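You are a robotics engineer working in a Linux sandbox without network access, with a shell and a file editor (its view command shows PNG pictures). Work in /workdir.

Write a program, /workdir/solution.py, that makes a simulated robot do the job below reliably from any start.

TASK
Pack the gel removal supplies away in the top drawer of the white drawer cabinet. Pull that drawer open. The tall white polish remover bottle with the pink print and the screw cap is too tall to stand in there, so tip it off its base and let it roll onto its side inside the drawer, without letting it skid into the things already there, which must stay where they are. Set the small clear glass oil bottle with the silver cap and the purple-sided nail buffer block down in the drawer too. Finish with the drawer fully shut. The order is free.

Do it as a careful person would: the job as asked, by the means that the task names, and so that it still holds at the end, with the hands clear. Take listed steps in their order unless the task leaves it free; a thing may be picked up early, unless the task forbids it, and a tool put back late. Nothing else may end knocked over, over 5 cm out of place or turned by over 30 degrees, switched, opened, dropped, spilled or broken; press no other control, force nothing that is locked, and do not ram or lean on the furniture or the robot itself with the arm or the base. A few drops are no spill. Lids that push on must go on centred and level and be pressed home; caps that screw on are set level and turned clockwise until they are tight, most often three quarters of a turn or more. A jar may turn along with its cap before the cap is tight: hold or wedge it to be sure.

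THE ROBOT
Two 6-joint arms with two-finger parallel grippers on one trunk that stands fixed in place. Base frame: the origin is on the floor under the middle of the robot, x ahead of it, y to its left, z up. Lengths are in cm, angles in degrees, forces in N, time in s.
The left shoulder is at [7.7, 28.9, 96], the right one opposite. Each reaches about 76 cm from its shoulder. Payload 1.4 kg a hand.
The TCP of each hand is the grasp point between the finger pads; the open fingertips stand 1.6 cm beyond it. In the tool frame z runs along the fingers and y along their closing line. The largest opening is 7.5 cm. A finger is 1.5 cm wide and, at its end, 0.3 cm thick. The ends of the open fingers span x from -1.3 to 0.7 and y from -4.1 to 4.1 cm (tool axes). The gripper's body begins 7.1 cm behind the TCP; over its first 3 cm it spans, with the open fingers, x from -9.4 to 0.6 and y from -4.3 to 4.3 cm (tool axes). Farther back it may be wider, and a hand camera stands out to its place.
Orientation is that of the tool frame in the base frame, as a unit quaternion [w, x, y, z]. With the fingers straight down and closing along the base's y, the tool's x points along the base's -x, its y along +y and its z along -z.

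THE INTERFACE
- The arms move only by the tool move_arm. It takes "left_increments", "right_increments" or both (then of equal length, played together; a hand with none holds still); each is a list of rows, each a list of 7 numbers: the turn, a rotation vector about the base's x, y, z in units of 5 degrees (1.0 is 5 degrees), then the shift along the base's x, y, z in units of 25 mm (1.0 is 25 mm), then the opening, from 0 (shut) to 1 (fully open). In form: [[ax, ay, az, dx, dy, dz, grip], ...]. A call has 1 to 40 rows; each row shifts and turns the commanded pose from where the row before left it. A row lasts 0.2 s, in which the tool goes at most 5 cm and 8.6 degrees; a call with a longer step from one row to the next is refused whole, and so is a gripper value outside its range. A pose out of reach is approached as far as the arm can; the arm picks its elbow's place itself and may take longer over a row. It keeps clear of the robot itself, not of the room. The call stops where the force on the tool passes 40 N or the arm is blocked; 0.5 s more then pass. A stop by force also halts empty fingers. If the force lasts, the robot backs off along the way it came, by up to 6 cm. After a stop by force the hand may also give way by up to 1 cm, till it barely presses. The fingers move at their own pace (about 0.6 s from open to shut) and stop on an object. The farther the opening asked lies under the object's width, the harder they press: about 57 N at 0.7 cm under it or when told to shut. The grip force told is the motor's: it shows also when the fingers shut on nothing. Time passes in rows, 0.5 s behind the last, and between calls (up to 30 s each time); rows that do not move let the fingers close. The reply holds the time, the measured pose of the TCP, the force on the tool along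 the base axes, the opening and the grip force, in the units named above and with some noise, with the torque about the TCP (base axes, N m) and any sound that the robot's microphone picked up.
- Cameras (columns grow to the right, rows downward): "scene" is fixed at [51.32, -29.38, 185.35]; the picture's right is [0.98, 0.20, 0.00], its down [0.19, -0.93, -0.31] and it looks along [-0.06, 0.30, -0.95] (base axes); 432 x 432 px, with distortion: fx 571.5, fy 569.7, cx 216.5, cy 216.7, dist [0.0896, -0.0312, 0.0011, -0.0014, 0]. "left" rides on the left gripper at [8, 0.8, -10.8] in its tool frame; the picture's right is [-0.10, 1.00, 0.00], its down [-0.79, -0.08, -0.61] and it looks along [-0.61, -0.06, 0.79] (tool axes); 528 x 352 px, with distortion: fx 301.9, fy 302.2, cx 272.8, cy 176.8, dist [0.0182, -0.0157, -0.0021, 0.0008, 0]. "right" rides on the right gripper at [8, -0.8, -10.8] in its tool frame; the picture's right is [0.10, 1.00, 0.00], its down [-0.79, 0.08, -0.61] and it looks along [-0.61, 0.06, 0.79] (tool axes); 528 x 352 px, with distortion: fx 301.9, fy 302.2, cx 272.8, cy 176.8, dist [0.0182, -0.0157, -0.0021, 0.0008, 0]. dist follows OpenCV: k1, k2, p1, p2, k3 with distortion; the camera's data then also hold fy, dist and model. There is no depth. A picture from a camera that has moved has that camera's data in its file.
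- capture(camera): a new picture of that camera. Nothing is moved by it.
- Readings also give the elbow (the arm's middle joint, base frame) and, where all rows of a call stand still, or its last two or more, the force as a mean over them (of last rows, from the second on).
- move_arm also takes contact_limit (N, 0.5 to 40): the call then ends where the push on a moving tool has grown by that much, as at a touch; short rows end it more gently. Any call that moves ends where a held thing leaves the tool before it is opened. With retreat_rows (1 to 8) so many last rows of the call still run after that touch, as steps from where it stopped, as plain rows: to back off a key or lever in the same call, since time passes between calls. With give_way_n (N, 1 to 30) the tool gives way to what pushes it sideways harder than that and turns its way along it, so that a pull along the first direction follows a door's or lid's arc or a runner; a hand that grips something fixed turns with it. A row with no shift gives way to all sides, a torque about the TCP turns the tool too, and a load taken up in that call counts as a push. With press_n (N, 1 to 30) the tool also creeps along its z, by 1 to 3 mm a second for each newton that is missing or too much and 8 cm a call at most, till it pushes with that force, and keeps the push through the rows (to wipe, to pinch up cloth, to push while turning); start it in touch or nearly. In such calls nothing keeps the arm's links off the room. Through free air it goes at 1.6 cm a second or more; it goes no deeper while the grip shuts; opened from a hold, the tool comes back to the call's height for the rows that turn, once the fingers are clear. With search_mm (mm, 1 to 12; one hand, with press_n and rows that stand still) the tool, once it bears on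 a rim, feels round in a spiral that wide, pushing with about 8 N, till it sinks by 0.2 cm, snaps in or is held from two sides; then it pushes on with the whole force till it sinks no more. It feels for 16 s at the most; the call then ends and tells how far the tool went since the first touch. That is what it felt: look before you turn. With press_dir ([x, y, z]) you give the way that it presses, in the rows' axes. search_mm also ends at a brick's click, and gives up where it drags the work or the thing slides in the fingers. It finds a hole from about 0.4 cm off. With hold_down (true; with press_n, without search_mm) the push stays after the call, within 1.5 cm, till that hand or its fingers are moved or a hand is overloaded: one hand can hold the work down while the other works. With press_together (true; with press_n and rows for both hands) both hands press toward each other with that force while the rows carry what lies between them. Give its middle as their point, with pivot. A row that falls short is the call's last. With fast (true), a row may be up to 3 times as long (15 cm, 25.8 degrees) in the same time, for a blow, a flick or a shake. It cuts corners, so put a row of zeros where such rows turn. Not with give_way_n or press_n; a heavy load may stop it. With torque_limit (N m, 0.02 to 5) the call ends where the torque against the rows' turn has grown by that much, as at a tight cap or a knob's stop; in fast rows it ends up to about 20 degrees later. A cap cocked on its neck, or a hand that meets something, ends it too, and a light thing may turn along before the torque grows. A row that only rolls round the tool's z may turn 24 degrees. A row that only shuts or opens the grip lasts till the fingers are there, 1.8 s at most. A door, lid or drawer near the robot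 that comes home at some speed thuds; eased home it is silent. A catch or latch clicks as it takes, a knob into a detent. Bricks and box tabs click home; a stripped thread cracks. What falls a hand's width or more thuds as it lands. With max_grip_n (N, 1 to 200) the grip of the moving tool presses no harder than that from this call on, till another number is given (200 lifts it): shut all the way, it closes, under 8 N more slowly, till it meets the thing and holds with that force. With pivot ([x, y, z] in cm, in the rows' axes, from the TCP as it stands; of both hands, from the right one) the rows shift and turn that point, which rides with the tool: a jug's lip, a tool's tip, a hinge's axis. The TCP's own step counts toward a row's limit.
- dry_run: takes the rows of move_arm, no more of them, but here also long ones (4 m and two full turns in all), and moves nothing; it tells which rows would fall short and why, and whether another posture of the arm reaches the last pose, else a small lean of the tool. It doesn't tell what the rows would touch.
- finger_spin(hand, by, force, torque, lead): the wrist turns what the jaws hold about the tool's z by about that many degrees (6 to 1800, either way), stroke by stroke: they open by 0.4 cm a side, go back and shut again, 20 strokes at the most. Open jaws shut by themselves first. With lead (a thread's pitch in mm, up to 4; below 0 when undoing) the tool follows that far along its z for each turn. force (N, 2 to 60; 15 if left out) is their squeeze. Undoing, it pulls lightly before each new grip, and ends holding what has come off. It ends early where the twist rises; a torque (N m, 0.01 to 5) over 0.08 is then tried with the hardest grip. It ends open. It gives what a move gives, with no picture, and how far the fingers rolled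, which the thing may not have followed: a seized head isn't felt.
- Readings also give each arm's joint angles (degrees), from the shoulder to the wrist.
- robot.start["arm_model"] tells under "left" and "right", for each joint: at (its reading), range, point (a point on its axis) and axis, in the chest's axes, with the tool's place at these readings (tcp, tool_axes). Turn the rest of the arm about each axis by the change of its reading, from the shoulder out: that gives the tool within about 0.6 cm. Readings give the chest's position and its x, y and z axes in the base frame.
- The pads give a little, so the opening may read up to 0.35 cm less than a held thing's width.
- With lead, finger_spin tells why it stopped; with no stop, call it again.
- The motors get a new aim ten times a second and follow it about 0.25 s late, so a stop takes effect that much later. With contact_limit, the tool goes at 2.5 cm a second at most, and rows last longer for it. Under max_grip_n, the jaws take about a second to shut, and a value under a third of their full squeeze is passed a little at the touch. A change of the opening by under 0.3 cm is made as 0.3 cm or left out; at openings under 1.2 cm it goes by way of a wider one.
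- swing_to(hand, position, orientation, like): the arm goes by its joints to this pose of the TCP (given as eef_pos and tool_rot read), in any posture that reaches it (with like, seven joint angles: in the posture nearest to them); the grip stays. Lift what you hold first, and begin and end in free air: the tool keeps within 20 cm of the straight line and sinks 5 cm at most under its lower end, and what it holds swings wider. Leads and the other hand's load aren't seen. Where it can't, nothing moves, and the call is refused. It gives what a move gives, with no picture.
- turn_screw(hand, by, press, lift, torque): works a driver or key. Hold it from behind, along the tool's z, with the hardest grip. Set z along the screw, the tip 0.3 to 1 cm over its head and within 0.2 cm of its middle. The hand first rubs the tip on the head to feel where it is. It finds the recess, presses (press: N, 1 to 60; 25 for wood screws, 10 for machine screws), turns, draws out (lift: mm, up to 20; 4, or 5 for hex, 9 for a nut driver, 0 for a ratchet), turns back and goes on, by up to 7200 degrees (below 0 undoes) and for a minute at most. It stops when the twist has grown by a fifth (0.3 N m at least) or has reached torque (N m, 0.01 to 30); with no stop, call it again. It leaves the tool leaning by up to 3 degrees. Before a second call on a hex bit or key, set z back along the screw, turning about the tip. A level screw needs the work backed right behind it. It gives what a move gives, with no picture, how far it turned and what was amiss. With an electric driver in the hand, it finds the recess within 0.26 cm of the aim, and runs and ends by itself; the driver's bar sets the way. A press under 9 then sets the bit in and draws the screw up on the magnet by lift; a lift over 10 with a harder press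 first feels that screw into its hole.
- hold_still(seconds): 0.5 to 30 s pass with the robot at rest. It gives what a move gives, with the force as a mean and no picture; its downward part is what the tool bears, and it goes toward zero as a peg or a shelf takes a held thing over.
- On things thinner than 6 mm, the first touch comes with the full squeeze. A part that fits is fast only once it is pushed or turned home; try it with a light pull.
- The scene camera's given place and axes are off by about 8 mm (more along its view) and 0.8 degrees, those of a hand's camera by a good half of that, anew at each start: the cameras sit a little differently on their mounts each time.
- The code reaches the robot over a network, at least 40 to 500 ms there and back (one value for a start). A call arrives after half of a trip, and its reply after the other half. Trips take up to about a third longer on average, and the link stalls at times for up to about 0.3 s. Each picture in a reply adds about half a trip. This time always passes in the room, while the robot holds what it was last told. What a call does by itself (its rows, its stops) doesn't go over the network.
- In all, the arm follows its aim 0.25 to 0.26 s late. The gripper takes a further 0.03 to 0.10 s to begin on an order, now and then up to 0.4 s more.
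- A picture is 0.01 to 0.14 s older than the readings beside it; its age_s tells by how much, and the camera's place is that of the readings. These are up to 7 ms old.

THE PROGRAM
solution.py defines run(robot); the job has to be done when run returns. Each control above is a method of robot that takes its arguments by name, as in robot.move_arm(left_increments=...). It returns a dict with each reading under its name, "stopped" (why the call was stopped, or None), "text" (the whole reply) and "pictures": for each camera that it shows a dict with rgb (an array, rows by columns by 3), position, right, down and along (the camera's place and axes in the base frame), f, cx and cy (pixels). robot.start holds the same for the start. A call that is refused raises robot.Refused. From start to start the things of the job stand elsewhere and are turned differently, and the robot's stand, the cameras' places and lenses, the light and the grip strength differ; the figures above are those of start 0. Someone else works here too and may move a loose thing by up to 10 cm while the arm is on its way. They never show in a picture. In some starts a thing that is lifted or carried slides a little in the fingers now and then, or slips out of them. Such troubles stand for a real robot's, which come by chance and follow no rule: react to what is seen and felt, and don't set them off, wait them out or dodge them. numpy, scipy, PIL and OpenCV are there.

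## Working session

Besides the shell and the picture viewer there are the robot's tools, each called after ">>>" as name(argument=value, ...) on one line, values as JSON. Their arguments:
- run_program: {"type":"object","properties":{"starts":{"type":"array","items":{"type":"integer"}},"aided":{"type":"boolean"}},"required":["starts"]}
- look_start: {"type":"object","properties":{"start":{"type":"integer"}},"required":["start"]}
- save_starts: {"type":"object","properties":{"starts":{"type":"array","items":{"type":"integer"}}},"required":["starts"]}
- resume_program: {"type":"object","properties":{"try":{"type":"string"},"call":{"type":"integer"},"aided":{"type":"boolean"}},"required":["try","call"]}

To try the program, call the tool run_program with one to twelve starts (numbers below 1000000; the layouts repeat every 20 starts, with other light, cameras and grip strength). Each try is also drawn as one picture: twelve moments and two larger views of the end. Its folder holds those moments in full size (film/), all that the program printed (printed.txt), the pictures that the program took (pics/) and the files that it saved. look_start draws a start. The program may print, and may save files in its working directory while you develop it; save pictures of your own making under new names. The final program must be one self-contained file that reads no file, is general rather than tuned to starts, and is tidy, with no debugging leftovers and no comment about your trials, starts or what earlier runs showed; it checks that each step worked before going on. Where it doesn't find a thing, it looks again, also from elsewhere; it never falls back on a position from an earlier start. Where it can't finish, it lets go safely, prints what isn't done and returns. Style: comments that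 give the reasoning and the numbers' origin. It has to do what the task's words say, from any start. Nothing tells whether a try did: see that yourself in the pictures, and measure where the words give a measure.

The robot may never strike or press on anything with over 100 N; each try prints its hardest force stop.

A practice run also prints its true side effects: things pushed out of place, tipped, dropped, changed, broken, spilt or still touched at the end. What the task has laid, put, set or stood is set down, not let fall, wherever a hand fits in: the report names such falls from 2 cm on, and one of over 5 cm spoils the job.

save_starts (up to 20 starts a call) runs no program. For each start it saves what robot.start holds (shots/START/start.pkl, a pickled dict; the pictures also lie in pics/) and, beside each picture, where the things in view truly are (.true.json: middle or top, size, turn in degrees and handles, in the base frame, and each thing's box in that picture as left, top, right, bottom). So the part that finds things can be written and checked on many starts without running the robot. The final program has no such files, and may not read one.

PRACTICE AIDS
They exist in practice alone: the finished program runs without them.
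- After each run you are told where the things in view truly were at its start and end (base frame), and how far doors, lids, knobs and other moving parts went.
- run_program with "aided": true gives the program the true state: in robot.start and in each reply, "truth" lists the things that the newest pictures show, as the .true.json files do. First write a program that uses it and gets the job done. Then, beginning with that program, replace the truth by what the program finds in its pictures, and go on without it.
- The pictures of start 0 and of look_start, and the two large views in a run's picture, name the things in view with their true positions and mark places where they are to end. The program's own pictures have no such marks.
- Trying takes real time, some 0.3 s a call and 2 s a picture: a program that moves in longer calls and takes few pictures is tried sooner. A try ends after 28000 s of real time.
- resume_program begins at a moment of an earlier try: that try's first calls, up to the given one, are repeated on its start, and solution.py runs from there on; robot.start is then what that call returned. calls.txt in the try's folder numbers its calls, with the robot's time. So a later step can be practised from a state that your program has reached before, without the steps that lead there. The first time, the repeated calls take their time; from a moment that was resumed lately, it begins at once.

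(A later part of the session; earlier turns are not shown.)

```bash
cd /workdir && wc -l src/*.py && cat src/70_job.py
```

```text
   72 src/10_geometry.py
   55 src/15_camera.py
  104 src/20_arm.py
  181 src/30_room.py
  295 src/40_body.py
  194 src/50_sight.py
  105 src/52_furniture.py
   96 src/55_find.py
  308 src/60_plans.py
  505 src/70_job.py
 1915 total
# --------------------------------------------------------------------------
# The job.
# --------------------------------------------------------------------------

# Some ten times what each weighs; the buffer is foam.
GRIP_FORCE = {REMOVER: 20.0, OIL: 15.0, BUFFER: 8.0}
OPEN_ENOUGH = 24.0      # the contents take up about 10 cm, and the falling remover needs 14 more
SHUT = 0.5              # the pictures show the shut drawer within 0.2 cm of flush
ASTRAY = 3.0            # two views of one thing differ by less, for all the play in the arms
PUSHES = 3              # tries at pushing the remover over before it is tipped in the fingers
TRIES = 6               # failures at one part of the job before it is given up
# Directions to look in (room's frame): down and ahead, then from either side, then flatter.
SIDES = np.array([(0.2, 0.0, -1.0), (0.2, 0.45, -1.0), (0.2, -0.45, -1.0), (0.8, 0.0, -1.0)])


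def patch(us, vs, zs):
    return np.stack(grid(us, vs, zs), -1)


def moved_with(p, R, old, new):
    """A pose of the tool on a thing that has turned up elsewhere; None if it lies too differently for that."""
    own = 2 if old.lying else np.abs(old.axes[2]).argmin()
    turned = wrap(bearing(new.axes[:, own]) - bearing(old.axes[:, own]), 360 if old.lying else SYMMETRY[old.name])
    if old.height != new.height or abs(turned) > 15 or np.linalg.norm((new.centre - old.centre)[:2]) > ASTRAY:
        return None
    return new.centre + turn(2, turned) @ (p - old.centre), turn(2, turned) @ R


class Job:
    """Works out, again and again, what is to be done next from what has been seen."""

    def __init__(self, robot):
        self.robot = robot
        readings = dict(robot.start)
        left, right = self.hands = [Hand(robot, name, readings) for name in HANDS]
        left.other, right.other = right, left
        self.hand = left                # the one at work
        self.room = None
        self.opened = False             # the drawer is out, and its contents are known
        self.way_back = None            # the hand that drew it out, and its poses from there to the catch
        self.set_down = set()           # what a hand has put in the drawer
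        self.pushes = 0                 # tries at pushing the remover over
        self.failures = collections.Counter()

    def choose(self, plan, *details):
        """Give the work to the hand with the cheapest plan; returns that plan's poses."""
        plans = [plan(hand, *details) for hand in self.hands]
        best = np.argmin([cost + 0.3 * (hand is not self.hand) for hand, (cost, _, _) in zip(self.hands, plans)])
        if not np.isfinite(plans[best][0]):
            raise Trouble("neither arm reaches")
        self.hand = self.hands[best]
        return plans[best][1:]

    # ---- looking

    def look_at(self, points, along, hand=None):
        """A picture of points (room's frame) from about 45 cm; None if no hand gets there."""
        details = self.room.to_base(points), self.room.axes @ along, 45.0
        plans = {h: plan_view(h, *details) for h in ([hand] if hand else self.hands)}
        hand = min(plans, key=lambda h: plans[h][0] + 0.7 * (h is not self.hand))
        cost, p, R = plans[hand]
        if cost > 10:
            return None
        self.hand, hand.opening = hand, FULL_GAP
        hand.travel(p, R)
        return hand.look()

    def look_at_cabinet(self, hand=None, **options):
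        """How the cabinet's front shows, from the first side from which it shows well; else None."""
        for aside in np.roll((0.0, 0.3, -0.3), self.failures["opening"] + self.failures["shutting"]):
            view = self.look_at(patch([FRONT_U], (-15, 0, 15), (25, 40, 55, 66)), (0.75, aside, -0.65), hand)
            seen = view and Seen(view, self.room, **options)
            if seen and seen.score > 0.4:       # true fits score 0.45 or more
                return seen
        return None

    def calibrate(self, hand):
        """The cabinet's front shows how a hand is skewed, and where the cabinet stands."""
        seen = self.look_at_cabinet(hand, about=(FRONT_U, 0, 52), reach=8.0, rolls=(-5, -2.5, 0, 2.5, 5), tilt=2.5)
        if seen:
            p, R = hand.read_pose()
            hand.skew = hand.skew - to_rotvec(seen.turn) @ hand.wrist_axes(p, R)
            self.room.origin[:2] -= (seen.undo(p) - p)[:2]

    def find_furniture(self):
        """Roughly in the scene picture, then closely with each hand's camera."""
        def views():
            yield View(self.robot.start["pictures"]["scene"])
            for hand in self.hands:
                hand.park()
            yield View(self.robot.capture(camera="scene")["pictures"]["scene"])
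            for hand in self.hands:
                yield hand.look()

        fits = (find_room(Sight(view, furniture=True)) for view in views())
        room = next((room for room, score in fits if score > 0.3), None)
        if room is None:
            raise Trouble("the cabinet isn't in sight")
        room.missing = dict.fromkeys(SIZE)
        self.room = self.hands[0].room = self.hands[1].room = room
        for hand in self.hands:
            self.calibrate(hand)

    def spot(self, view, wanted=None):
        """Enter the things that a picture shows.  Returns the wanted one just as it shows there, or None."""
        room, sight, feet, found = self.room, Sight(view), self.room.footing(), {}
        for name in [*room.things, *room.missing]:
            # Someone may have moved it by 10 cm, and the remover's middle goes as far when it falls.
            near = np.linalg.norm((feet - room.things[name].centre)[:, :2], axis=1) < 15 if name in room.things else ...
            thing, score = find_thing(sight, name, feet[near])
            # What merely happens to be in the picture has to show whole, and more surely.
            spare, whole = (0.0, 0.6) if name == wanted else (0.04, 0.9)
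            if score > SURE[name] + spare and share_in_sight(view, thing) > whole:
                # A flat line of sight tells the place worse than it is known already.
                if name == wanted or name in room.missing or unit(view.eye - thing.centre)[2] > 0.7:
                    found[name] = thing
        if wanted in found and not self.inside(wanted):
            # A small difference is one between the views, and holds for the neighbours too.
            shift = (found[wanted].centre - room.things[wanted].centre) * (1, 1, 0)
            for name, thing in room.things.items():
                thing.centre += shift * (np.linalg.norm(shift) < ASTRAY and not self.inside(name))
        for thing in found.values():
            room.note(thing)
        return found.get(wanted)

    def look_in_drawer(self, along, wanted=None, pulls=None):
        """Enter how far the drawer is out and what is in it.  Returns the wanted thing, and where the floor showed."""
        room = self.room
        points = np.r_[patch(np.linspace(FRONT_U - room.pull, 0, 5), (-12, 0, 12), [DRAWER_Z + 3]),
                       patch([2 - room.pull], (-12, 0, 12), [GAP_TOP_Z])]
        if wanted in room.things:
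            points = np.r_[points, np.repeat(room.to_room(room.things[wanted].box().corners()), 2, 0)]
        view = self.look_at(points, along)
        if not view:
            return None, False
        seen = Seen(view, room, (-10, 0, GAP_TOP_Z), 2.0, (-1.5, 0, 1.5), pulls)
        if seen.score > 0.35:
            room.pull, view = max(seen.pull, 0.0), seen.righted(view)
        elif pulls is not None:
            return None, False
        thing = self.spot(view, wanted)
        boxes, shown = find_contents(view, room)
        for box in [] if room.missing else boxes:
            if np.min([b.distance(box.corners()) for b in room.contents] + [np.full(8, np.inf)], 0).max() > 1.5:
                room.contents.append(box)
        return thing, shown

    def check(self, name):
        """See how a thing has come to rest in the drawer."""
        if not any(self.look_in_drawer(along, name)[0] for along in SIDES):
            self.room.lose(name, self.room.things[name].centre)
            raise Trouble("it doesn't show in the drawer")

    def survey(self):
        """Look for what is missing: round where it was, over the desk and in the drawer, from one side after another."""
        room = self.room
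        spots = [room.to_room(near)[:2] for near in room.missing.values() if near is not None and not room.in_drawer(near)]
        spots += [(-16, 36), (-16, 54), None, (5, 36), (5, 58)]
        for along, spot in itertools.product(SIDES, spots):
            if not room.missing:
                return
            if spot is not None:
                view = self.look_at(patch((-11, 0, 11), (-11, 0, 11), [DESK_Z + 3]) + (*spot, 0), along + (0.25, 0, 0))
                if view:
                    self.spot(view)
            elif self.opened:
                self.look_in_drawer(along)
        for name in list(room.missing):
            print(f"The {name} isn't to be found.")
            del room.missing[name]

    # ---- the drawer

    def grip_handle(self, p, R):
        hand = self.hand
        hand.move(p - HANDLE_CLEAR * R[:, 2], R, within=0.3)
        hand.follow(p, R, 4.0)
        if not 0.5 < hand.fingers(0, 30.0) < 1.9:       # the bar is 1.2 cm thick
            self.leave_handle()
            raise Trouble("the fingers missed the handle")

    def leave_handle(self):
        """Let go and back off.  Returns the pose at which the fingers opened."""
        hand = self.hand
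        hand.relax()
        hand.fingers(HANDLE_GAP)
        p, R = hand.pose()
        hand.follow(p - HANDLE_CLEAR * R[:, 2], R, 6.0)
        return p, R

    def open_drawer(self):
        room = self.room
        p, R = self.choose(plan_pull)
        hand, inwards = self.hand, room.axes[:, 0]
        hand.opening = HANDLE_GAP
        hand.travel(p[0], R[0])
        seen = Seen(hand.look(), room, (-room.pull, 0, HANDLE_Z), 3.0, (-2, 0, 2))
        if seen.score < 0.22 or np.linalg.norm(seen.shift) > ASTRAY:
            hand.shun(p[0], R[0])
            if not room.pull:
                self.calibrate(hand)
            raise Trouble("the handle doesn't show where it should")
        room.origin[:2] += seen.shift[:2]
        p = p + seen.shift
        self.grip_handle(p[1], R[1])
        freed = hand.creep(-inwards, lambda: (p[1] - hand.pose()[0]) @ inwards > CATCH + 1.0)
        if freed and not hand.follow(p[3:], R[3:], 7.0):
            lag = (hand.pose()[0] - p[-1]) @ inwards
            if lag > 0.7:
                hand.follow(p[-1], R[-1], 4.0, strain=-min(lag, 2.0) * inwards)
        slipped = hand.read("finger_gap") < 0.5
        there, axes = self.leave_handle()
        out = -room.to_room(there)[0]
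        if out < CATCH:
            hand.shun(p[1], R[1])
            raise Trouble("the drawer didn't come")
        room.slide(out)
        hand.withdraw(5.0)
        # The way back ends short of the catch, with the tool as it was turned for the shut drawer.
        back = [i for i in range(len(p) - 1, 2, -1) if (p[i] - there) @ inwards > 2.0]
        self.way_back = None if slipped else (hand, np.r_[[there], p[back + [2]]], np.r_[[axes], R[back + [1]]])

        # Look from more sides till nearly all of the floor that is out has been seen.
        shown, pulls = False, np.arange(0, 42, 0.8) if slipped else room.pull + np.arange(-4, 4.1, 0.8)
        for along in SIDES:
            shown = shown | self.look_in_drawer(along, pulls=None if np.any(shown) else pulls)[1]
            if np.any(shown) and shown[:int((room.pull - 4) / FLOOR_CELL)].mean() > 0.85:
                break
        if not np.any(shown) or room.pull < (OPEN_ENOUGH if self.failures["opening"] else -room.to_room(p[-1])[0] - 3):
            raise Trouble("the drawer doesn't show as open")
        self.opened = True

    def guide_in(self):
        """Take the drawer back by its handle, the way it came.  Returns how far out the hand has left it."""
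        hand, p, R = self.way_back
        self.hand, self.way_back, hand.opening = hand, None, HANDLE_GAP
        hand.travel(p[0] - (HANDLE_CLEAR + 1.5) * R[0][:, 2], R[0])
        self.grip_handle(p[0], R[0])
        if not hand.follow(p[1:], R[1:], 6.0):
            hand.creep(self.room.axes[:, 0], lambda: "click" in hand.heard)
        return -self.room.to_room(self.leave_handle()[0])[0]

    def push_in(self):
        """Push the drawer in by its front.  Returns how far out the hand has left it."""
        p, R = self.choose(plan_push)
        hand, inwards = self.hand, self.room.axes[:, 0]
        hand.fingers(0, 10.0)
        hand.travel(p[0], R[0])
        hand.move(p[1], R[1], within=0.5)
        if not hand.follow(p[2:], R[2:], 5.0):
            hand.creep(inwards, lambda: "click" in hand.heard)
        p, R = hand.pose()
        hand.follow(p - 4.0 * inwards + 2.0 * UP, R, 8.0)
        return FRONT_U - self.room.to_room(p + R @ (-0.3, 0, FINGERTIP))[0]

    def shut_drawer(self):
        """The catch snaps a loose drawer home and jolts what is in it, so the handle is held if it can be."""
        room = self.room
        for hand in self.hands:
            hand.heard = ""
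        out = self.guide_in() if self.way_back else self.push_in()
        clicked = "click" in self.hand.heard
        room.slide(0.0 if clicked else max(0.0, out))
        self.hand.withdraw(5.0)
        seen = room.pull < 4 and self.look_at_cabinet(about=(0, 0, HANDLE_Z), reach=3.0, rolls=(-2, 0, 2),
                                                      pulls=np.arange(0, 4.1, 0.5))
        # The catch clicks as it takes; only a plain gap in the picture counts against that.
        if seen and (not clicked or seen.pull > CATCH):
            room.slide(seen.pull)
        if room.pull > SHUT:
            raise Trouble("the drawer is still out")

    # ---- the things

    def home_in(self, name, planned, p, R):
        """Look at a thing from close by.  Returns the planned pose as moved with it; None if a new plan is needed."""
        thing = self.spot(self.hand.look(), name)
        if thing is None:
            self.room.lose(name, planned.centre)
            self.hand.shun(p, R)
            raise Trouble("it isn't where it was")
        return moved_with(p, R, planned, thing)

    def close_on(self, name, width):
        """Shut the fingers and tell by their gap whether they hold the thing; if not, they end open."""
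        hand = self.hand
        for _ in range(3):
            opening, gap = hand.opening, hand.fingers(0, GRIP_FORCE[name])
            # The buffer's foam gives by a quarter; the bottles' caps are under 0.6 of their width.
            if 0.62 * width < gap < width + 0.7:
                return True
            hand.fingers(opening)
            if gap < width:
                break
            # A fingertip has caught on something, such as the desk's edge.
            hand.move(hand.pose()[0] + 0.35 * UP, within=0.15)
        return False

    def pick(self, carry, name):
        """Close in on a thing, steering by the hand's camera, and lift it.  Returns False if it has been moved."""
        room, hand = self.room, carry.hand
        planned, p, R = copy.deepcopy(room.things[name]), carry.p, carry.R
        hand.opening = FULL_GAP
        hand.travel(p - STAND_OFF * R[:, 2], R)
        for back in (4.0, 3.0):
            pose = self.home_in(name, planned, carry.p, carry.R)
            if pose is not None:
                p, R = pose
                hand.opening = open_for(carry.width, 3.5)
                # The hand may think itself a little too high or low; the plans go by the desk's true height.
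                way = [*p[:2], carry.p[2]] - np.array([[0.0], [3.0]]) * R[:, 2]
            if pose is None or hand.quality(way, R[None], hand.opening, without=[name], graze=True).min() < 0.3:
                hand.withdraw(6.0)
                return False
            hand.move(p - back * R[:, 2], R, within=0.3)
        if name == BUFFER:
            hand.touch_down(p, R)
            hand.follow(hand.pose()[0] - 0.25 * UP, R, 3.0)
        else:
            hand.follow(p, R, 4.0)
        if not self.close_on(name, carry.width):
            hand.shun(p, R)
            raise Trouble("the fingers didn't close on it")
        thing = room.things.pop(name)
        thing.centre[2] += p[2] - carry.p[2]
        centre, axes = in_tool(thing, *hand.pose())
        hand.load, hand.unloaded = (name, centre * (1, 0, 1), axes), hand.slack
        hand.width = hand.read("finger_gap")
        self.set_down.discard(name)
        hand.withdraw(5.0)
        self.still_held()
        return True

    def still_held(self):
        hand = self.hand
        if hand.read("finger_gap") < hand.width - 0.6:
            self.room.lose(hand.load[0], hand.held().centre)
            hand.load, hand.slack = None, hand.unloaded
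            raise Trouble("it slipped out of the fingers")

    def put(self, places):
        """Set what is held down at the best of some places, feeling for the ground."""
        hand = self.hand
        p, R, cost = put_poses(hand, places, *hand.load[1:], hand.width + 0.4)
        if not np.isfinite(cost).any():
            raise Trouble("there is no place for it within reach")
        p, R = p[cost.argmin()], R[cost.argmin()]
        hand.travel(p + 9.0 * UP, R)
        hand.move(p + 3.0 * UP, R, speed=6.0)
        self.still_held()
        hand.touch_down(p, R)
        self.still_held()
        self.let_go()

    def let_go(self):
        hand = self.hand
        thing = hand.held()
        self.room.note(thing)
        if self.room.in_drawer(thing.centre):
            self.set_down.add(thing.name)
        hand.load, hand.slack = None, hand.unloaded
        hand.relax()
        hand.fingers(open_for(hand.width, 2.4))
        hand.withdraw()

    def carry(self, name, carry):
        self.hand = carry.hand
        if not self.pick(carry, name):
            raise Trouble("it has been moved")
        self.put(carry.places)
        if name in self.set_down and not self.to_be_tipped(name):
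            self.check(name)

    def tip(self):
        """Push the remover over, by its cap, where it stands in the drawer."""
        room = self.room
        self.pushes += 1
        p, R = self.choose(plan_tip)
        hand = self.hand
        hand.opening = FULL_GAP
        hand.travel(p[0], R[0])
        pose = self.home_in(REMOVER, copy.deepcopy(room.things[REMOVER]), p[0], R[0])
        if pose is None:
            raise Trouble("it doesn't stand as it was put")
        p = p + pose[0] - p[0]
        hand.fingers(FORK_GAP)
        hand.move(p[1], R[1], within=0.3)
        hand.follow(p[2:], R[2:], 3.0)
        hand.move(p[0], R[0])
        self.check(REMOVER)
        if not room.things[REMOVER].lying:
            raise Trouble("it still stands")

    # ---- what comes next

    def inside(self, name):
        return name in self.room.things and self.room.in_drawer(self.room.things[name].centre)

    def packed(self, name):
        """The remover has to lie, and the oil to stand, for it might leak."""
        return name in self.set_down and self.inside(name) and self.room.things[name].lying == (name == REMOVER)

    def to_be_tipped(self, name):
        if name != REMOVER or name not in self.set_down or not self.inside(name) or self.pushes >= PUSHES:
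            return False
        thing = self.room.things[name]
        return thing.axes[2, 2] > 0.95 and room_to_fall(self.room, thing.centre - UP * thing.height / 2) > 0.3

    def plan_for(self, name):
        """The remover is stood up, to be pushed over.  Failing that, it is let go leaning past its balance, or laid."""
        for lean in (0, 35, 90)[int(self.pushes >= PUSHES):] if name == REMOVER else (0,):
            carry = plan_carry(self.hands, self.room.things[name], drawer_places(self.room, name, lean))
            if carry.hand:
                break
        return carry

    def next_step(self):
        """What the next step is about, and the step; None when nothing more can be done before shutting."""
        room = self.room
        if room.missing:
            return "looking", self.survey
        if not self.opened:
            return "opening", self.open_drawer
        todo = [name for name in SIZE if name in room.things and not self.packed(name) and self.failures[name] < TRIES]
        if REMOVER in todo and self.to_be_tipped(REMOVER):
            return REMOVER, self.tip
        # The remover goes first, while it has room to fall; of the others, the one that is easier to get at.
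        for names in [n for n in todo if n == REMOVER], [n for n in todo if n != REMOVER]:
            plans = {name: self.plan_for(name) for name in names}
            name = min(names, key=lambda n: plans[n].cost + (n == OIL), default=None)
            if name and plans[name].hand:
                return name, lambda: self.carry(name, plans[name])
        return None

    def attempt(self, about, step):
        """Take a step; if it fails, say why and get the hand free."""
        try:
            step()
            return True
        except (Trouble, self.robot.Refused) as trouble:
            print(f"{about}: {trouble}")
            self.failures[about] += 1
            self.get_free()
            return False

    def get_free(self):
        """Back away, and put down what is held: on the desk, in the drawer, or else on whatever lies below."""
        hand = self.hand
        hand.withdraw(6.0)
        for make, lean in (desk_places, 0), (drawer_places, 0), (desk_places, 90), (None, 0):
            if hand.load:
                try:
                    self.still_held()
                    if make:
                        self.put(make(self.room, hand.load[0], lean))
                    else:
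                        self.lower_here()
                except (Trouble, self.robot.Refused):
                    hand.withdraw(6.0)

    def lower_here(self):
        """Set what is held straight down, if there is bare ground under all of it."""
        room, hand, thing = self.room, self.hand, self.hand.held()
        p, R = hand.pose()
        for support in room.supports()[::2]:
            foot = np.r_[thing.centre[:2], support.centre[2] + support.half[2]]
            rim = foot + (thing.box().corners() - thing.centre) * (1.3, 1.3, 0)
            if support.distance(rim).max() < 0.1 and footroom(room, thing.name, foot) > 0:
                hand.touch_down(p + foot + UP * thing.height / 2 - thing.centre, R)
                return self.let_go()

    def work(self):
        while not self.attempt("finding the cabinet", self.find_furniture):
            if self.failures["finding the cabinet"] >= 2:
                return
        # Each thing may need some carries, but the job has to end even if they lead nowhere.
        for _ in range(40):
            step = self.next_step()
            if step is None or self.failures[step[0]] >= TRIES or self.hand.load:
                break
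            self.attempt(*step)
        for _ in range(3):
            blocked = self.hand.load or self.inside(REMOVER) and not self.room.things[REMOVER].lying
            if self.room.pull > SHUT and not blocked:
                self.attempt("shutting", self.shut_drawer)

    def leave(self):
        for hand in self.hand, self.hand.other:
            self.hand = hand
            if not self.attempt("parking", hand.park):
                self.attempt("parking", hand.park)

    def undone(self):
        if self.room is None:
            return ["the cabinet wasn't found, so nothing is packed"]
        left = [f"the {name} isn't packed as it should be" for name in SIZE if not self.packed(name)]
        return left + ["the drawer isn't shut"] * bool(self.room.pull > SHUT)


def run(robot):
    job = Job(robot)
    job.work()
    job.leave()
    undone = job.undone()
    print("Not done: " + "; ".join(undone) + "." if undone else "All three things are in the drawer, and it is shut.")
```

```bash
cd /workdir && cat src/40_body.py
```

```text
# --------------------------------------------------------------------------
# Moving.
# --------------------------------------------------------------------------

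FULL_GAP = 7.5
ROW_SHIFT, ROW_TURN = 2.5, 5.0      # the units of move_arm's rows
MAX_ROWS = 40
# Friction leaves each joint this far behind its command; measured by swinging the joints to and fro.
DEAD_BAND = np.array([0.2, 0.65, 0.35, 0.3, 0.3, 0.3])
PARK = {"left": np.array([25.0, -5.0, 110.0, 50.0, 0.0, 0.0]),
        "right": np.array([-25.0, -5.0, 110.0, 50.0, 0.0, 0.0])}


class Trouble(Exception):
    """A step didn't come out as it should."""


def paced(p, R, speed):
    """A path's poses at the ends of rows of 0.2 s; a turn of 2 degrees counts like a shift of 1 cm."""
    turns = to_rotvec(R[1:] @ np.swapaxes(R[:-1], 1, 2))
    length = np.maximum(np.linalg.norm(np.diff(p, axis=0), axis=1), np.linalg.norm(turns, axis=1) / 2) + 1e-6
    gone = np.r_[0, np.cumsum(length)]
    count = int(np.ceil(gone[-1] / (0.2 * speed))) + 2
    pace = np.minimum(np.minimum(np.arange(1, count + 1), np.arange(count, 0, -1)), 3.0)
    marks = np.r_[0, np.cumsum(pace)] / pace.sum() * gone[-1]
    leg = np.clip(np.searchsorted(gone, marks) - 1, 0, len(length) - 1)
    part = ((marks - gone[leg]) / length[leg])[:, None]
    return p[leg] + part * (p[leg + 1] - p[leg]), from_rotvec(part * turns[leg]) @ R[leg]


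class Hand:
    """One arm: where it is, what it would hit, and moves along planned paths.

    The joints are soft, so the tool rests a little off its command (aim).  Each
    joint is led by its dead band, and what is left over in free air (slack) is
    learnt and aimed off.  The softness also makes touching safe: the tool presses
    with about 4 N for each cm that its aim lies beyond what it touches.
    """

    def __init__(self, robot, name, readings):
        self.robot = robot
        self.name = name
        self.readings = readings        # the latest reply, shared between the hands
        self.arm = Arm(robot.start, name)
        self.aim = self.read_pose()
        self.slack = np.zeros(6)        # aim less reading in free air: shift and rotation vector
        self.skew = np.zeros(3)         # true less read orientation, about the wrist's axes
        self.opening = FULL_GAP
        self.load = None                # what is held: name, its centre and axes in the tool's frame
        self.width = 0.0                # the fingers' gap on it
        self.unloaded = self.slack      # the slack to go back to on letting go
        self.shunned = []               # joint positions at which something went wrong
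        self.heard = ""
        self.other = None
        self.room = UnknownRoom()
        self.rng = np.random.default_rng(0)
        # The camera in the tool's frame, with the open fingers in its picture.
        p, R = self.aim
        self.camera = View(robot.start["pictures"][name]).moved(R.T, p, -p)
        mount, score = find_mount(self.camera, self.read("finger_gap"))
        self.mount = mount * (score > 0.2)      # true fits score 0.28 or more
        self.camera.eye += self.mount
        for body in finger_bodies(FULL_GAP):
            self.camera.hide(body, 12)

    # ---- state

    def read(self, key):
        return self.readings[f"{self.name}_{key}"]

    def read_pose(self):
        w, x, y, z = self.read("tool_rot")
        return np.array(self.read("eef_pos"), float), Rotation.from_quat([x, y, z, w]).as_matrix()

    def joints(self):
        return self.arm.inverse(*self.pose())[0]

    def wrist_axes(self, p, R):
        """The tool's axes without the last joint's roll; the wrist's play turns about these."""
        return R @ turn(2, -self.arm.inverse(p, R)[0][..., 5])

    def skewed(self, p, R, sign):
        """The true pose that goes with a read one (sign 1), or the read pose for a true one (sign -1)."""
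        wrist = self.wrist_axes(p, R)
        return p, wrist @ from_rotvec(sign * self.skew) @ np.swapaxes(wrist, -1, -2) @ R

    def pose(self):
        """Where the tool truly is, as far as known."""
        return self.skewed(*self.read_pose(), 1)

    def held(self):
        """The thing in the fingers, where it is now."""
        name, centre, axes = self.load
        p, R = self.pose()
        return Thing(name, p + R @ centre, R @ axes)

    def look(self):
        """A picture from the hand's camera, placed as truly as is known, with the own fingers marked."""
        p, R = self.read_pose()
        view = View(self.robot.capture(camera=self.name)["pictures"][self.name])
        view.eye += R @ self.mount
        for body in finger_bodies(self.read("finger_gap")):
            view.hide(p + body @ R.T, 3)
        return view.moved(self.pose()[1] @ R.T, p)

    # ---- planning

    def clearance(self, q, gap, without=(), graze=False, now=False):
        """Least distance of the arm from everything else, for a stack of joint positions.

        With graze the fingers may come down close to the desk or the drawer's floor.  Plans
        count on an empty hand and the other arm parked; with now, both are taken as they are.
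        """
        centres, radii, tips = self.arm.balls(q, gap)
        if now and self.load:
            p, R, _ = self.arm.forward(q)
            local, more = Thing(*self.load).balls()
            centres = np.concatenate([centres, p[..., None, :] + local @ np.swapaxes(R, -1, -2)], -2)
            radii = np.r_[radii, more]
        leeway = np.where(np.arange(len(radii)) < tips, 3.0, 0.5) if graze else 0.0
        near = np.min([b.distance(centres) for b in self.room.supports()], 0) + leeway
        for box in self.room.obstacles(without):
            near = np.minimum(near, box.distance(centres))
        theirs, their_radii, _ = self.other.arm.balls(self.other.joints() if now else PARK[self.other.name], FULL_GAP)
        for c, r in zip(theirs[their_radii > 1.5][::2], their_radii[their_radii > 1.5][::2]):
            near = np.minimum(near, np.linalg.norm(centres - c, axis=-1) - r - 4.0)
        return (near - radii).min(-1)

    def margin(self, p, R):
        """How many degrees the joints have to spare when the tool is truly at these poses."""
        return np.minimum(self.arm.inverse(p, R)[1], self.arm.inverse(*self.skewed(p, R, -1))[1])

    def quality(self, p, R, gap, **kind):
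        """How well poses can be taken, in cm of clearance; 3 degrees short of a joint's limit count as 1 cm."""
        if not len(p):
            return np.zeros(0)
        q, value = self.arm.inverse(p, R)[0], self.margin(p, R) / 3.0
        for bad in self.shunned:
            value[np.abs(q - bad).max(-1) < 8.0] = 0.0
        reached = value > 0
        if reached.any():
            value[reached] = np.minimum(value[reached], self.clearance(q[reached], gap, **kind))
        return value

    def shun(self, p, R):
        """Keep later plans away from this pose."""
        self.shunned.append(self.arm.inverse(p, R)[0])

    def route(self, goal):
        """A path through the joints' space, by two points on the way, that keeps well clear of everything."""
        start, rng = self.joints(), self.rng
        share = np.linspace(0, 1, 9)[1:, None]
        ends = self.clearance(np.array([start, goal]), self.opening, now=True)
        for count, spread in ((1, 0.0), (150, 12.0), (600, 35.0)):
            at = np.sort(rng.uniform(0, 1, (count, 2, 1)), 1)
            vias = start + at * (goal - start) + spread * rng.normal(size=(count, 2, 6)) * [0.7, 1, 1, 1, 0.5, 0.5]
            vias[..., 1] -= spread * rng.uniform(0, 2, (count, 1))       # a shoulder that leans back lifts the hand
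            vias = np.clip(vias, JOINT_LOW + 3, JOINT_HIGH - 3)
            stops = [np.broadcast_to(start, (count, 6)), vias[:, 0], vias[:, 1], np.broadcast_to(goal, (count, 6))]
            q = np.concatenate([a[:, None] + share * (b - a)[:, None] for a, b in zip(stops, stops[1:])], 1)
            free = self.clearance(q, self.opening, now=True)
            steps = np.abs(np.diff(q, axis=1, prepend=stops[0][:, None])) @ [1, 1, 0.8, 0.4, 0.3, 0.2]
            cost = (steps * (1 + np.maximum(4.0 - free, 0) ** 2)).sum(1)
            passable = free.min(1) > min(1.5, ends.min() - 0.3)
            if passable.any() and (spread or free.min() > min(4.0, ends.min() - 0.1)):
                best = np.where(passable, cost, np.inf).argmin()
                return np.concatenate([np.linspace(a[best], b[best], 20) for a, b in zip(stops, stops[1:])])
        raise Trouble(f"the {self.name} arm finds no free way")

    # ---- moving

    def send(self, rows, **options):
        """Play rows of (turn, shift); returns why they were stopped, or None."""
        grip = float(np.clip(self.opening / FULL_GAP, 0, 1))
        # A row may go 5 cm and 8.6 degrees at most.
        parts = (np.linalg.norm(rows.reshape(-1, 2, 3), axis=2) // (8.5, 4.9)).max(1).astype(int) + 1
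        rows = np.repeat(rows / parts[:, None], parts, 0)
        for first in range(0, len(rows), MAX_ROWS):
            part = rows[first:first + MAX_ROWS]
            scaled = [[*map(float, r[:3] / ROW_TURN), *map(float, r[3:] / ROW_SHIFT), grip] for r in part]
            reply = self.robot.move_arm(**{f"{self.name}_increments": scaled}, **options)
            self.readings.update(reply)
            self.heard += str(reply.get("heard", ""))
            short = "out of reach" in reply["text"]
            if reply["stopped"] or short:
                # Either way the robot drops the rest of the command and holds where it is.
                self.aim = self.read_pose()
                return reply["stopped"] or "out of reach"
            p, R = self.aim
            for r in part:
                p, R = p + r[3:], from_rotvec(r[:3]) @ R
            self.aim = p, R
        return None

    def follow(self, p, R, speed, strain=0.0):
        """Take the tool through true poses at a speed in cm/s, easing in and out.

        strain is a shift of the aim that is there from the first row on, to keep up a push.
        """
        p, R = self.skewed(np.reshape(p, (-1, 3)), np.reshape(R, (-1, 3, 3)), -1)
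        p, R = (np.concatenate([[now], ahead]) for now, ahead in zip(self.read_pose(), (p, R)))
        q = self.arm.inverse(*paced(p, R, speed))[0]
        lead = np.zeros_like(q)
        for i, step in enumerate(np.diff(q, axis=0)):
            lead[i + 1] = np.clip(lead[i] + 4.0 * step, -DEAD_BAND, DEAD_BAND)
        p, R, _ = self.arm.forward(q + lead)
        p, R = p + self.slack[:3] + strain, from_rotvec(self.slack[3:]) @ R

        # The old aim may lie some way off; it is blended into the path in steps of about 0.7 cm.
        shift, twist = self.aim[0] - p[0], to_rotvec(self.aim[1] @ R[0].T)
        count = int(max(np.linalg.norm(shift), np.linalg.norm(twist) / 2) / 0.7) + 1
        index = np.maximum(np.arange(1 - count, len(p)), 0)
        left = np.clip(1 - np.arange(len(index)) / count, 0, 1)[:, None]
        p, R = p[index] + left * shift, from_rotvec(left * twist) @ R[index]
        return self.send(np.c_[to_rotvec(R[1:] @ np.swapaxes(R[:-1], 1, 2)), np.diff(p, axis=0)])

    def glide(self, p, R, speed):
        """Follow poses through free air, and learn the slack from where the tool comes to rest."""
        stopped = self.follow(p, R, speed)
        p, R = np.reshape(p, (-1, 3))[-1], np.reshape(R, (-1, 3, 3))[-1]
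        if stopped:
            self.shun(p, R)
            raise Trouble(f"the {self.name} arm was stopped: {stopped}")
        there, axes = self.pose()
        miss = np.r_[p - there, to_rotvec(R @ axes.T)]
        limit = np.repeat([2.0, 4.0], 3)
        self.slack = np.clip(self.slack + 0.7 * miss, -limit, limit)
        return np.linalg.norm(miss[:3])

    def move(self, p, R=None, speed=8.0, within=np.inf):
        """Straight through free air, and again till the tool is within so many cm."""
        R = self.pose()[1] if R is None else R
        for attempt in range(3):
            if self.glide(p, R, speed) < within:
                break

    def travel(self, p, R):
        """To a pose by a free way.  Only one arm works at a time."""
        self.other.park()
        self.travel_joints(self.arm.inverse(p, R)[0])

    def travel_joints(self, goal):
        p, R, _ = self.arm.forward(self.route(goal))
        self.glide(p[1:], R[1:], 13.0 if self.load else 18.0)

    def park(self):
        if np.abs(PARK[self.name] - self.joints()).max() > 10:
            self.travel_joints(PARK[self.name])

    def fingers(self, opening, force=None):
        """Open or shut the fingers, and wait for them."""
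        self.opening = opening
        self.send(np.zeros((3, 6)), **({"max_grip_n": force} if force else {}))
        return self.read("finger_gap")

    def relax(self):
        """Take the strain off: aim at where the tool is, so that it doesn't jump when it comes free."""
        self.follow(*self.pose(), 8.0)

    def touch_down(self, p, R):
        """Lower the tool to a pose and on, till it stays behind its aim: it then bears on something with 2 to 4 N."""
        for depth in np.arange(0.3, 4.5, 0.5):
            stopped = self.follow(p - depth * UP, R, 2.5)
            if self.pose()[0][2] - (p[2] - depth) > 0.45:
                return
            if stopped:
                break
        self.shun(p, R)
        raise Trouble(f"the {self.name} hand feels no ground under it")

    def creep(self, way, done):
        """Work against a catch in short steps till done() says so.  Returns whether it came to that.

        A catch gives way slowly, so the steps shrink to nothing short of the robot's limit of 40 N.
        """
        waits = 0
        for _ in range(60):
            step = np.interp(np.linalg.norm(self.read("contact_force")), (10, 18, 28, 34), (0.8, 0.5, 0.2, 0.0))
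            waits += step < 0.05
            if waits > 5 or self.send(np.r_[0, 0, 0, step * way][None]):
                break
            if done():
                return True
        return False

    def withdraw(self, distance=9.0):
        """Straight up or back along the fingers, whichever is freer."""
        p, R = self.pose()
        ways = unit([UP, UP - R[:, 2], -R[:, 2]])
        stops = p + np.array([0.3, 0.6, 1.0])[:, None, None] * distance * ways
        free = self.clearance(self.arm.inverse(stops, R)[0], self.opening, graze=True, now=True)
        free = np.minimum(np.minimum(free, self.margin(stops, R) / 3), 2.0)
        self.follow(stops[-1, free.sum(0).argmax()], R, 7.0)
```

```bash
cd /workdir && cut -c1-220 runs/034_start71/log.txt | sed 's/{.*//' | awk '$1>=360' | head -70; echo; cut -c1-220 runs/034_start55/log.txt | sed 's/{.*//' | awk '$1>=236 && $1<=290' | head -70
```

```text
362 fingers right (5.88,) -> 5.88 at [-8.28 -5.94 59.43] slack [ 0.11 -0.07 -0.19]
367 look 20 right at [-20.74  -5.61  90.66] z [ 0.04 -0.17 -0.99]
367   PUT oil right meant [-8.54 -5.93 60.06] in err [ 0.25  0.21 -0.04] tilt 0
367   seen 0.59 [ 0.14 -0.59  0.34] [-0.44 -1.27 -0.47] pull 35.8 true handle [-35.95  -0.41  60.7 ] 36.11
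367    pol 0.60 ok [-4.07  9.98 58.59] h 4.8 yaw -13 sight 1.00 err [ 0.79  0.08 -0.31] tilt 90
367    nai 0.50 ok [-12.57   1.57  56.92] h 1.3 yaw 136 sight 1.00 err [ 0.4   0.15 -0.28] tilt 0
367    oil 0.51 ok [-8.68 -6.14 60.59] h 7.2 yaw -0 sight 1.00 err [0.12 0.   0.49] tilt 0
367   contents [(array([-18.67,  -6.62]), array([4.15, 3.15])), (array([-22.51,   4.4 ]), array([10.23,  4.32])), (array([-23.59,  -6.52]), array([3.16, 4.12]))]
367 == done oil bottle cpu 6 pull 35.8 
367 planned in 0.0
367 == shutting
376   SEND right out of reach ["right hand out of reach, approached as far as the arm can: row 25 (row 25: the arm would meet the robot's body; short by 0.4 cm and 1.0 degrees)"] at [-38.6   -0.52  65.52]
376 PRINT shutting: the right arm was stopped: out of reach
378 == FAILED shutting cpu 0 pull 35.8 
378 == shutting
381 fingers right (0, 10.0) -> 0.0 at [-38.98  -0.72  71.3 ] slack [ 0.16 -0.09  0.03]
400   SEND right None ['heard: click'] at [ 1.7  -0.44 63.7 ]
400 crept True ['0.6/13/2.23', '1.7/6/0.01!']
408 look 21 right at [-23.55  11.64  73.33] z [ 0.47 -0.14 -0.87]
408   seen 0.49 [-0.36 -0.46 -0.08] [ 0.21 -0.42 -0.74] pull -0.1 true handle [ 0.15 -0.05 60.7 ] 0.01
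408 == done shutting cpu 3 pull 0.0 
408 == parking
414 == done parking cpu 0 pull 0.0 
414 == parking
414 == done parking cpu 0 pull 0.0 
414 PRINT All three things are in the drawer, and it is shut.

237 fingers left (5.54,) -> 5.52 at [-9.67 -4.64 58.43] slack [0.23 0.01 0.14]
242 look 15 left at [-19.18  -2.39  91.4 ] z [-0.05 -0.17 -0.99]
242   PUT nai left meant [-9.79 -4.78 57.24] in err [-0.49 -0.01  0.04] tilt 0
242   seen 0.35 [ 1.17 -0.71 -0.22] [ 0.7  -1.15 -2.08] pull 35.5 true handle [-34.57   0.99  60.7 ] 35.31
242    pol 0.57 ok [-5.99  6.88 59.03] h 4.8 yaw 34 sight 1.00 err [ 0.15 -0.79  0.13] tilt 90
242    nai 0.60 ok [-10.09  -5.46  57.08] h 1.3 yaw 137 sight 1.00 err [-0.07 -1.04 -0.12] tilt 0
242   contents [(array([-18.59,  -5.87]), array([4.15, 3.15])), (array([-22.25,   5.11]), array([10.23,  4.28])), (array([-23.55,  -5.67]), array([3.26, 4.29]))]
242 == done nail buffer cpu 7 pull 35.5 
242 plan oil bottle cost 0.3 ('left', array([-0.26, -0.23, -0.94]), np.float64(3.5), 'lean', 0.0, 'z', 60)
242 planned in 1.0
242 == oil bottle
250 look 16 left at [-11.48  58.45  87.49] z [-0.25 -0.23 -0.94]
250    oil 0.42 ok [-15.58  60.16  77.27] h 3.5 yaw 131 sight 1.00 err [-2.77  2.68 -2.33] tilt 0
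253 PRINT oil bottle: it has been moved
255 == FAILED oil bottle cpu 1 pull 35.5 
255 plan oil bottle cost 4.4 ('left', array([ 0.23, -0.26, -0.94]), np.float64(3.5), 'lean', 0, 'z', 80)
255 planned in 4.0
255 == oil bottle
263 look 17 left at [-15.27  62.54  86.56] z [ 0.23 -0.26 -0.94]
263    oil 0.59 ok [-16.8   59.08  79.85] h 7.2 yaw 42 sight 1.00 err [-2.88  1.06  0.25] tilt 0
266 PRINT oil bottle: it has been moved
268 == FAILED oil bottle cpu 1 pull 35.5 
268 plan oil bottle cost 0.3 ('left', array([-0.26, -0.23, -0.94]), np.float64(3.5), 'lean', 0.0, 'z', 60)
268 planned in 1.0
268 == oil bottle
272 look 18 left at [-13.7   58.89  87.61] z [-0.26 -0.22 -0.94]
272    oil 0.61 ok [-15.64  58.77  79.91] h 7.2 yaw 42 sight 1.00 err [-1.84  1.66  0.31] tilt 0
275 look 19 left at [-14.32  58.78  83.14] z [-0.25 -0.23 -0.94]
275    oil 0.57 ok [-15.92  58.92  80.11] h 7.2 yaw 42 sight 1.00 err [-2.15  1.57  0.51] tilt 0
282 fingers left (0, 15.0) -> 3.5 at [-16.14  58.98  79.45] slack [0.11 0.1  0.16]
```

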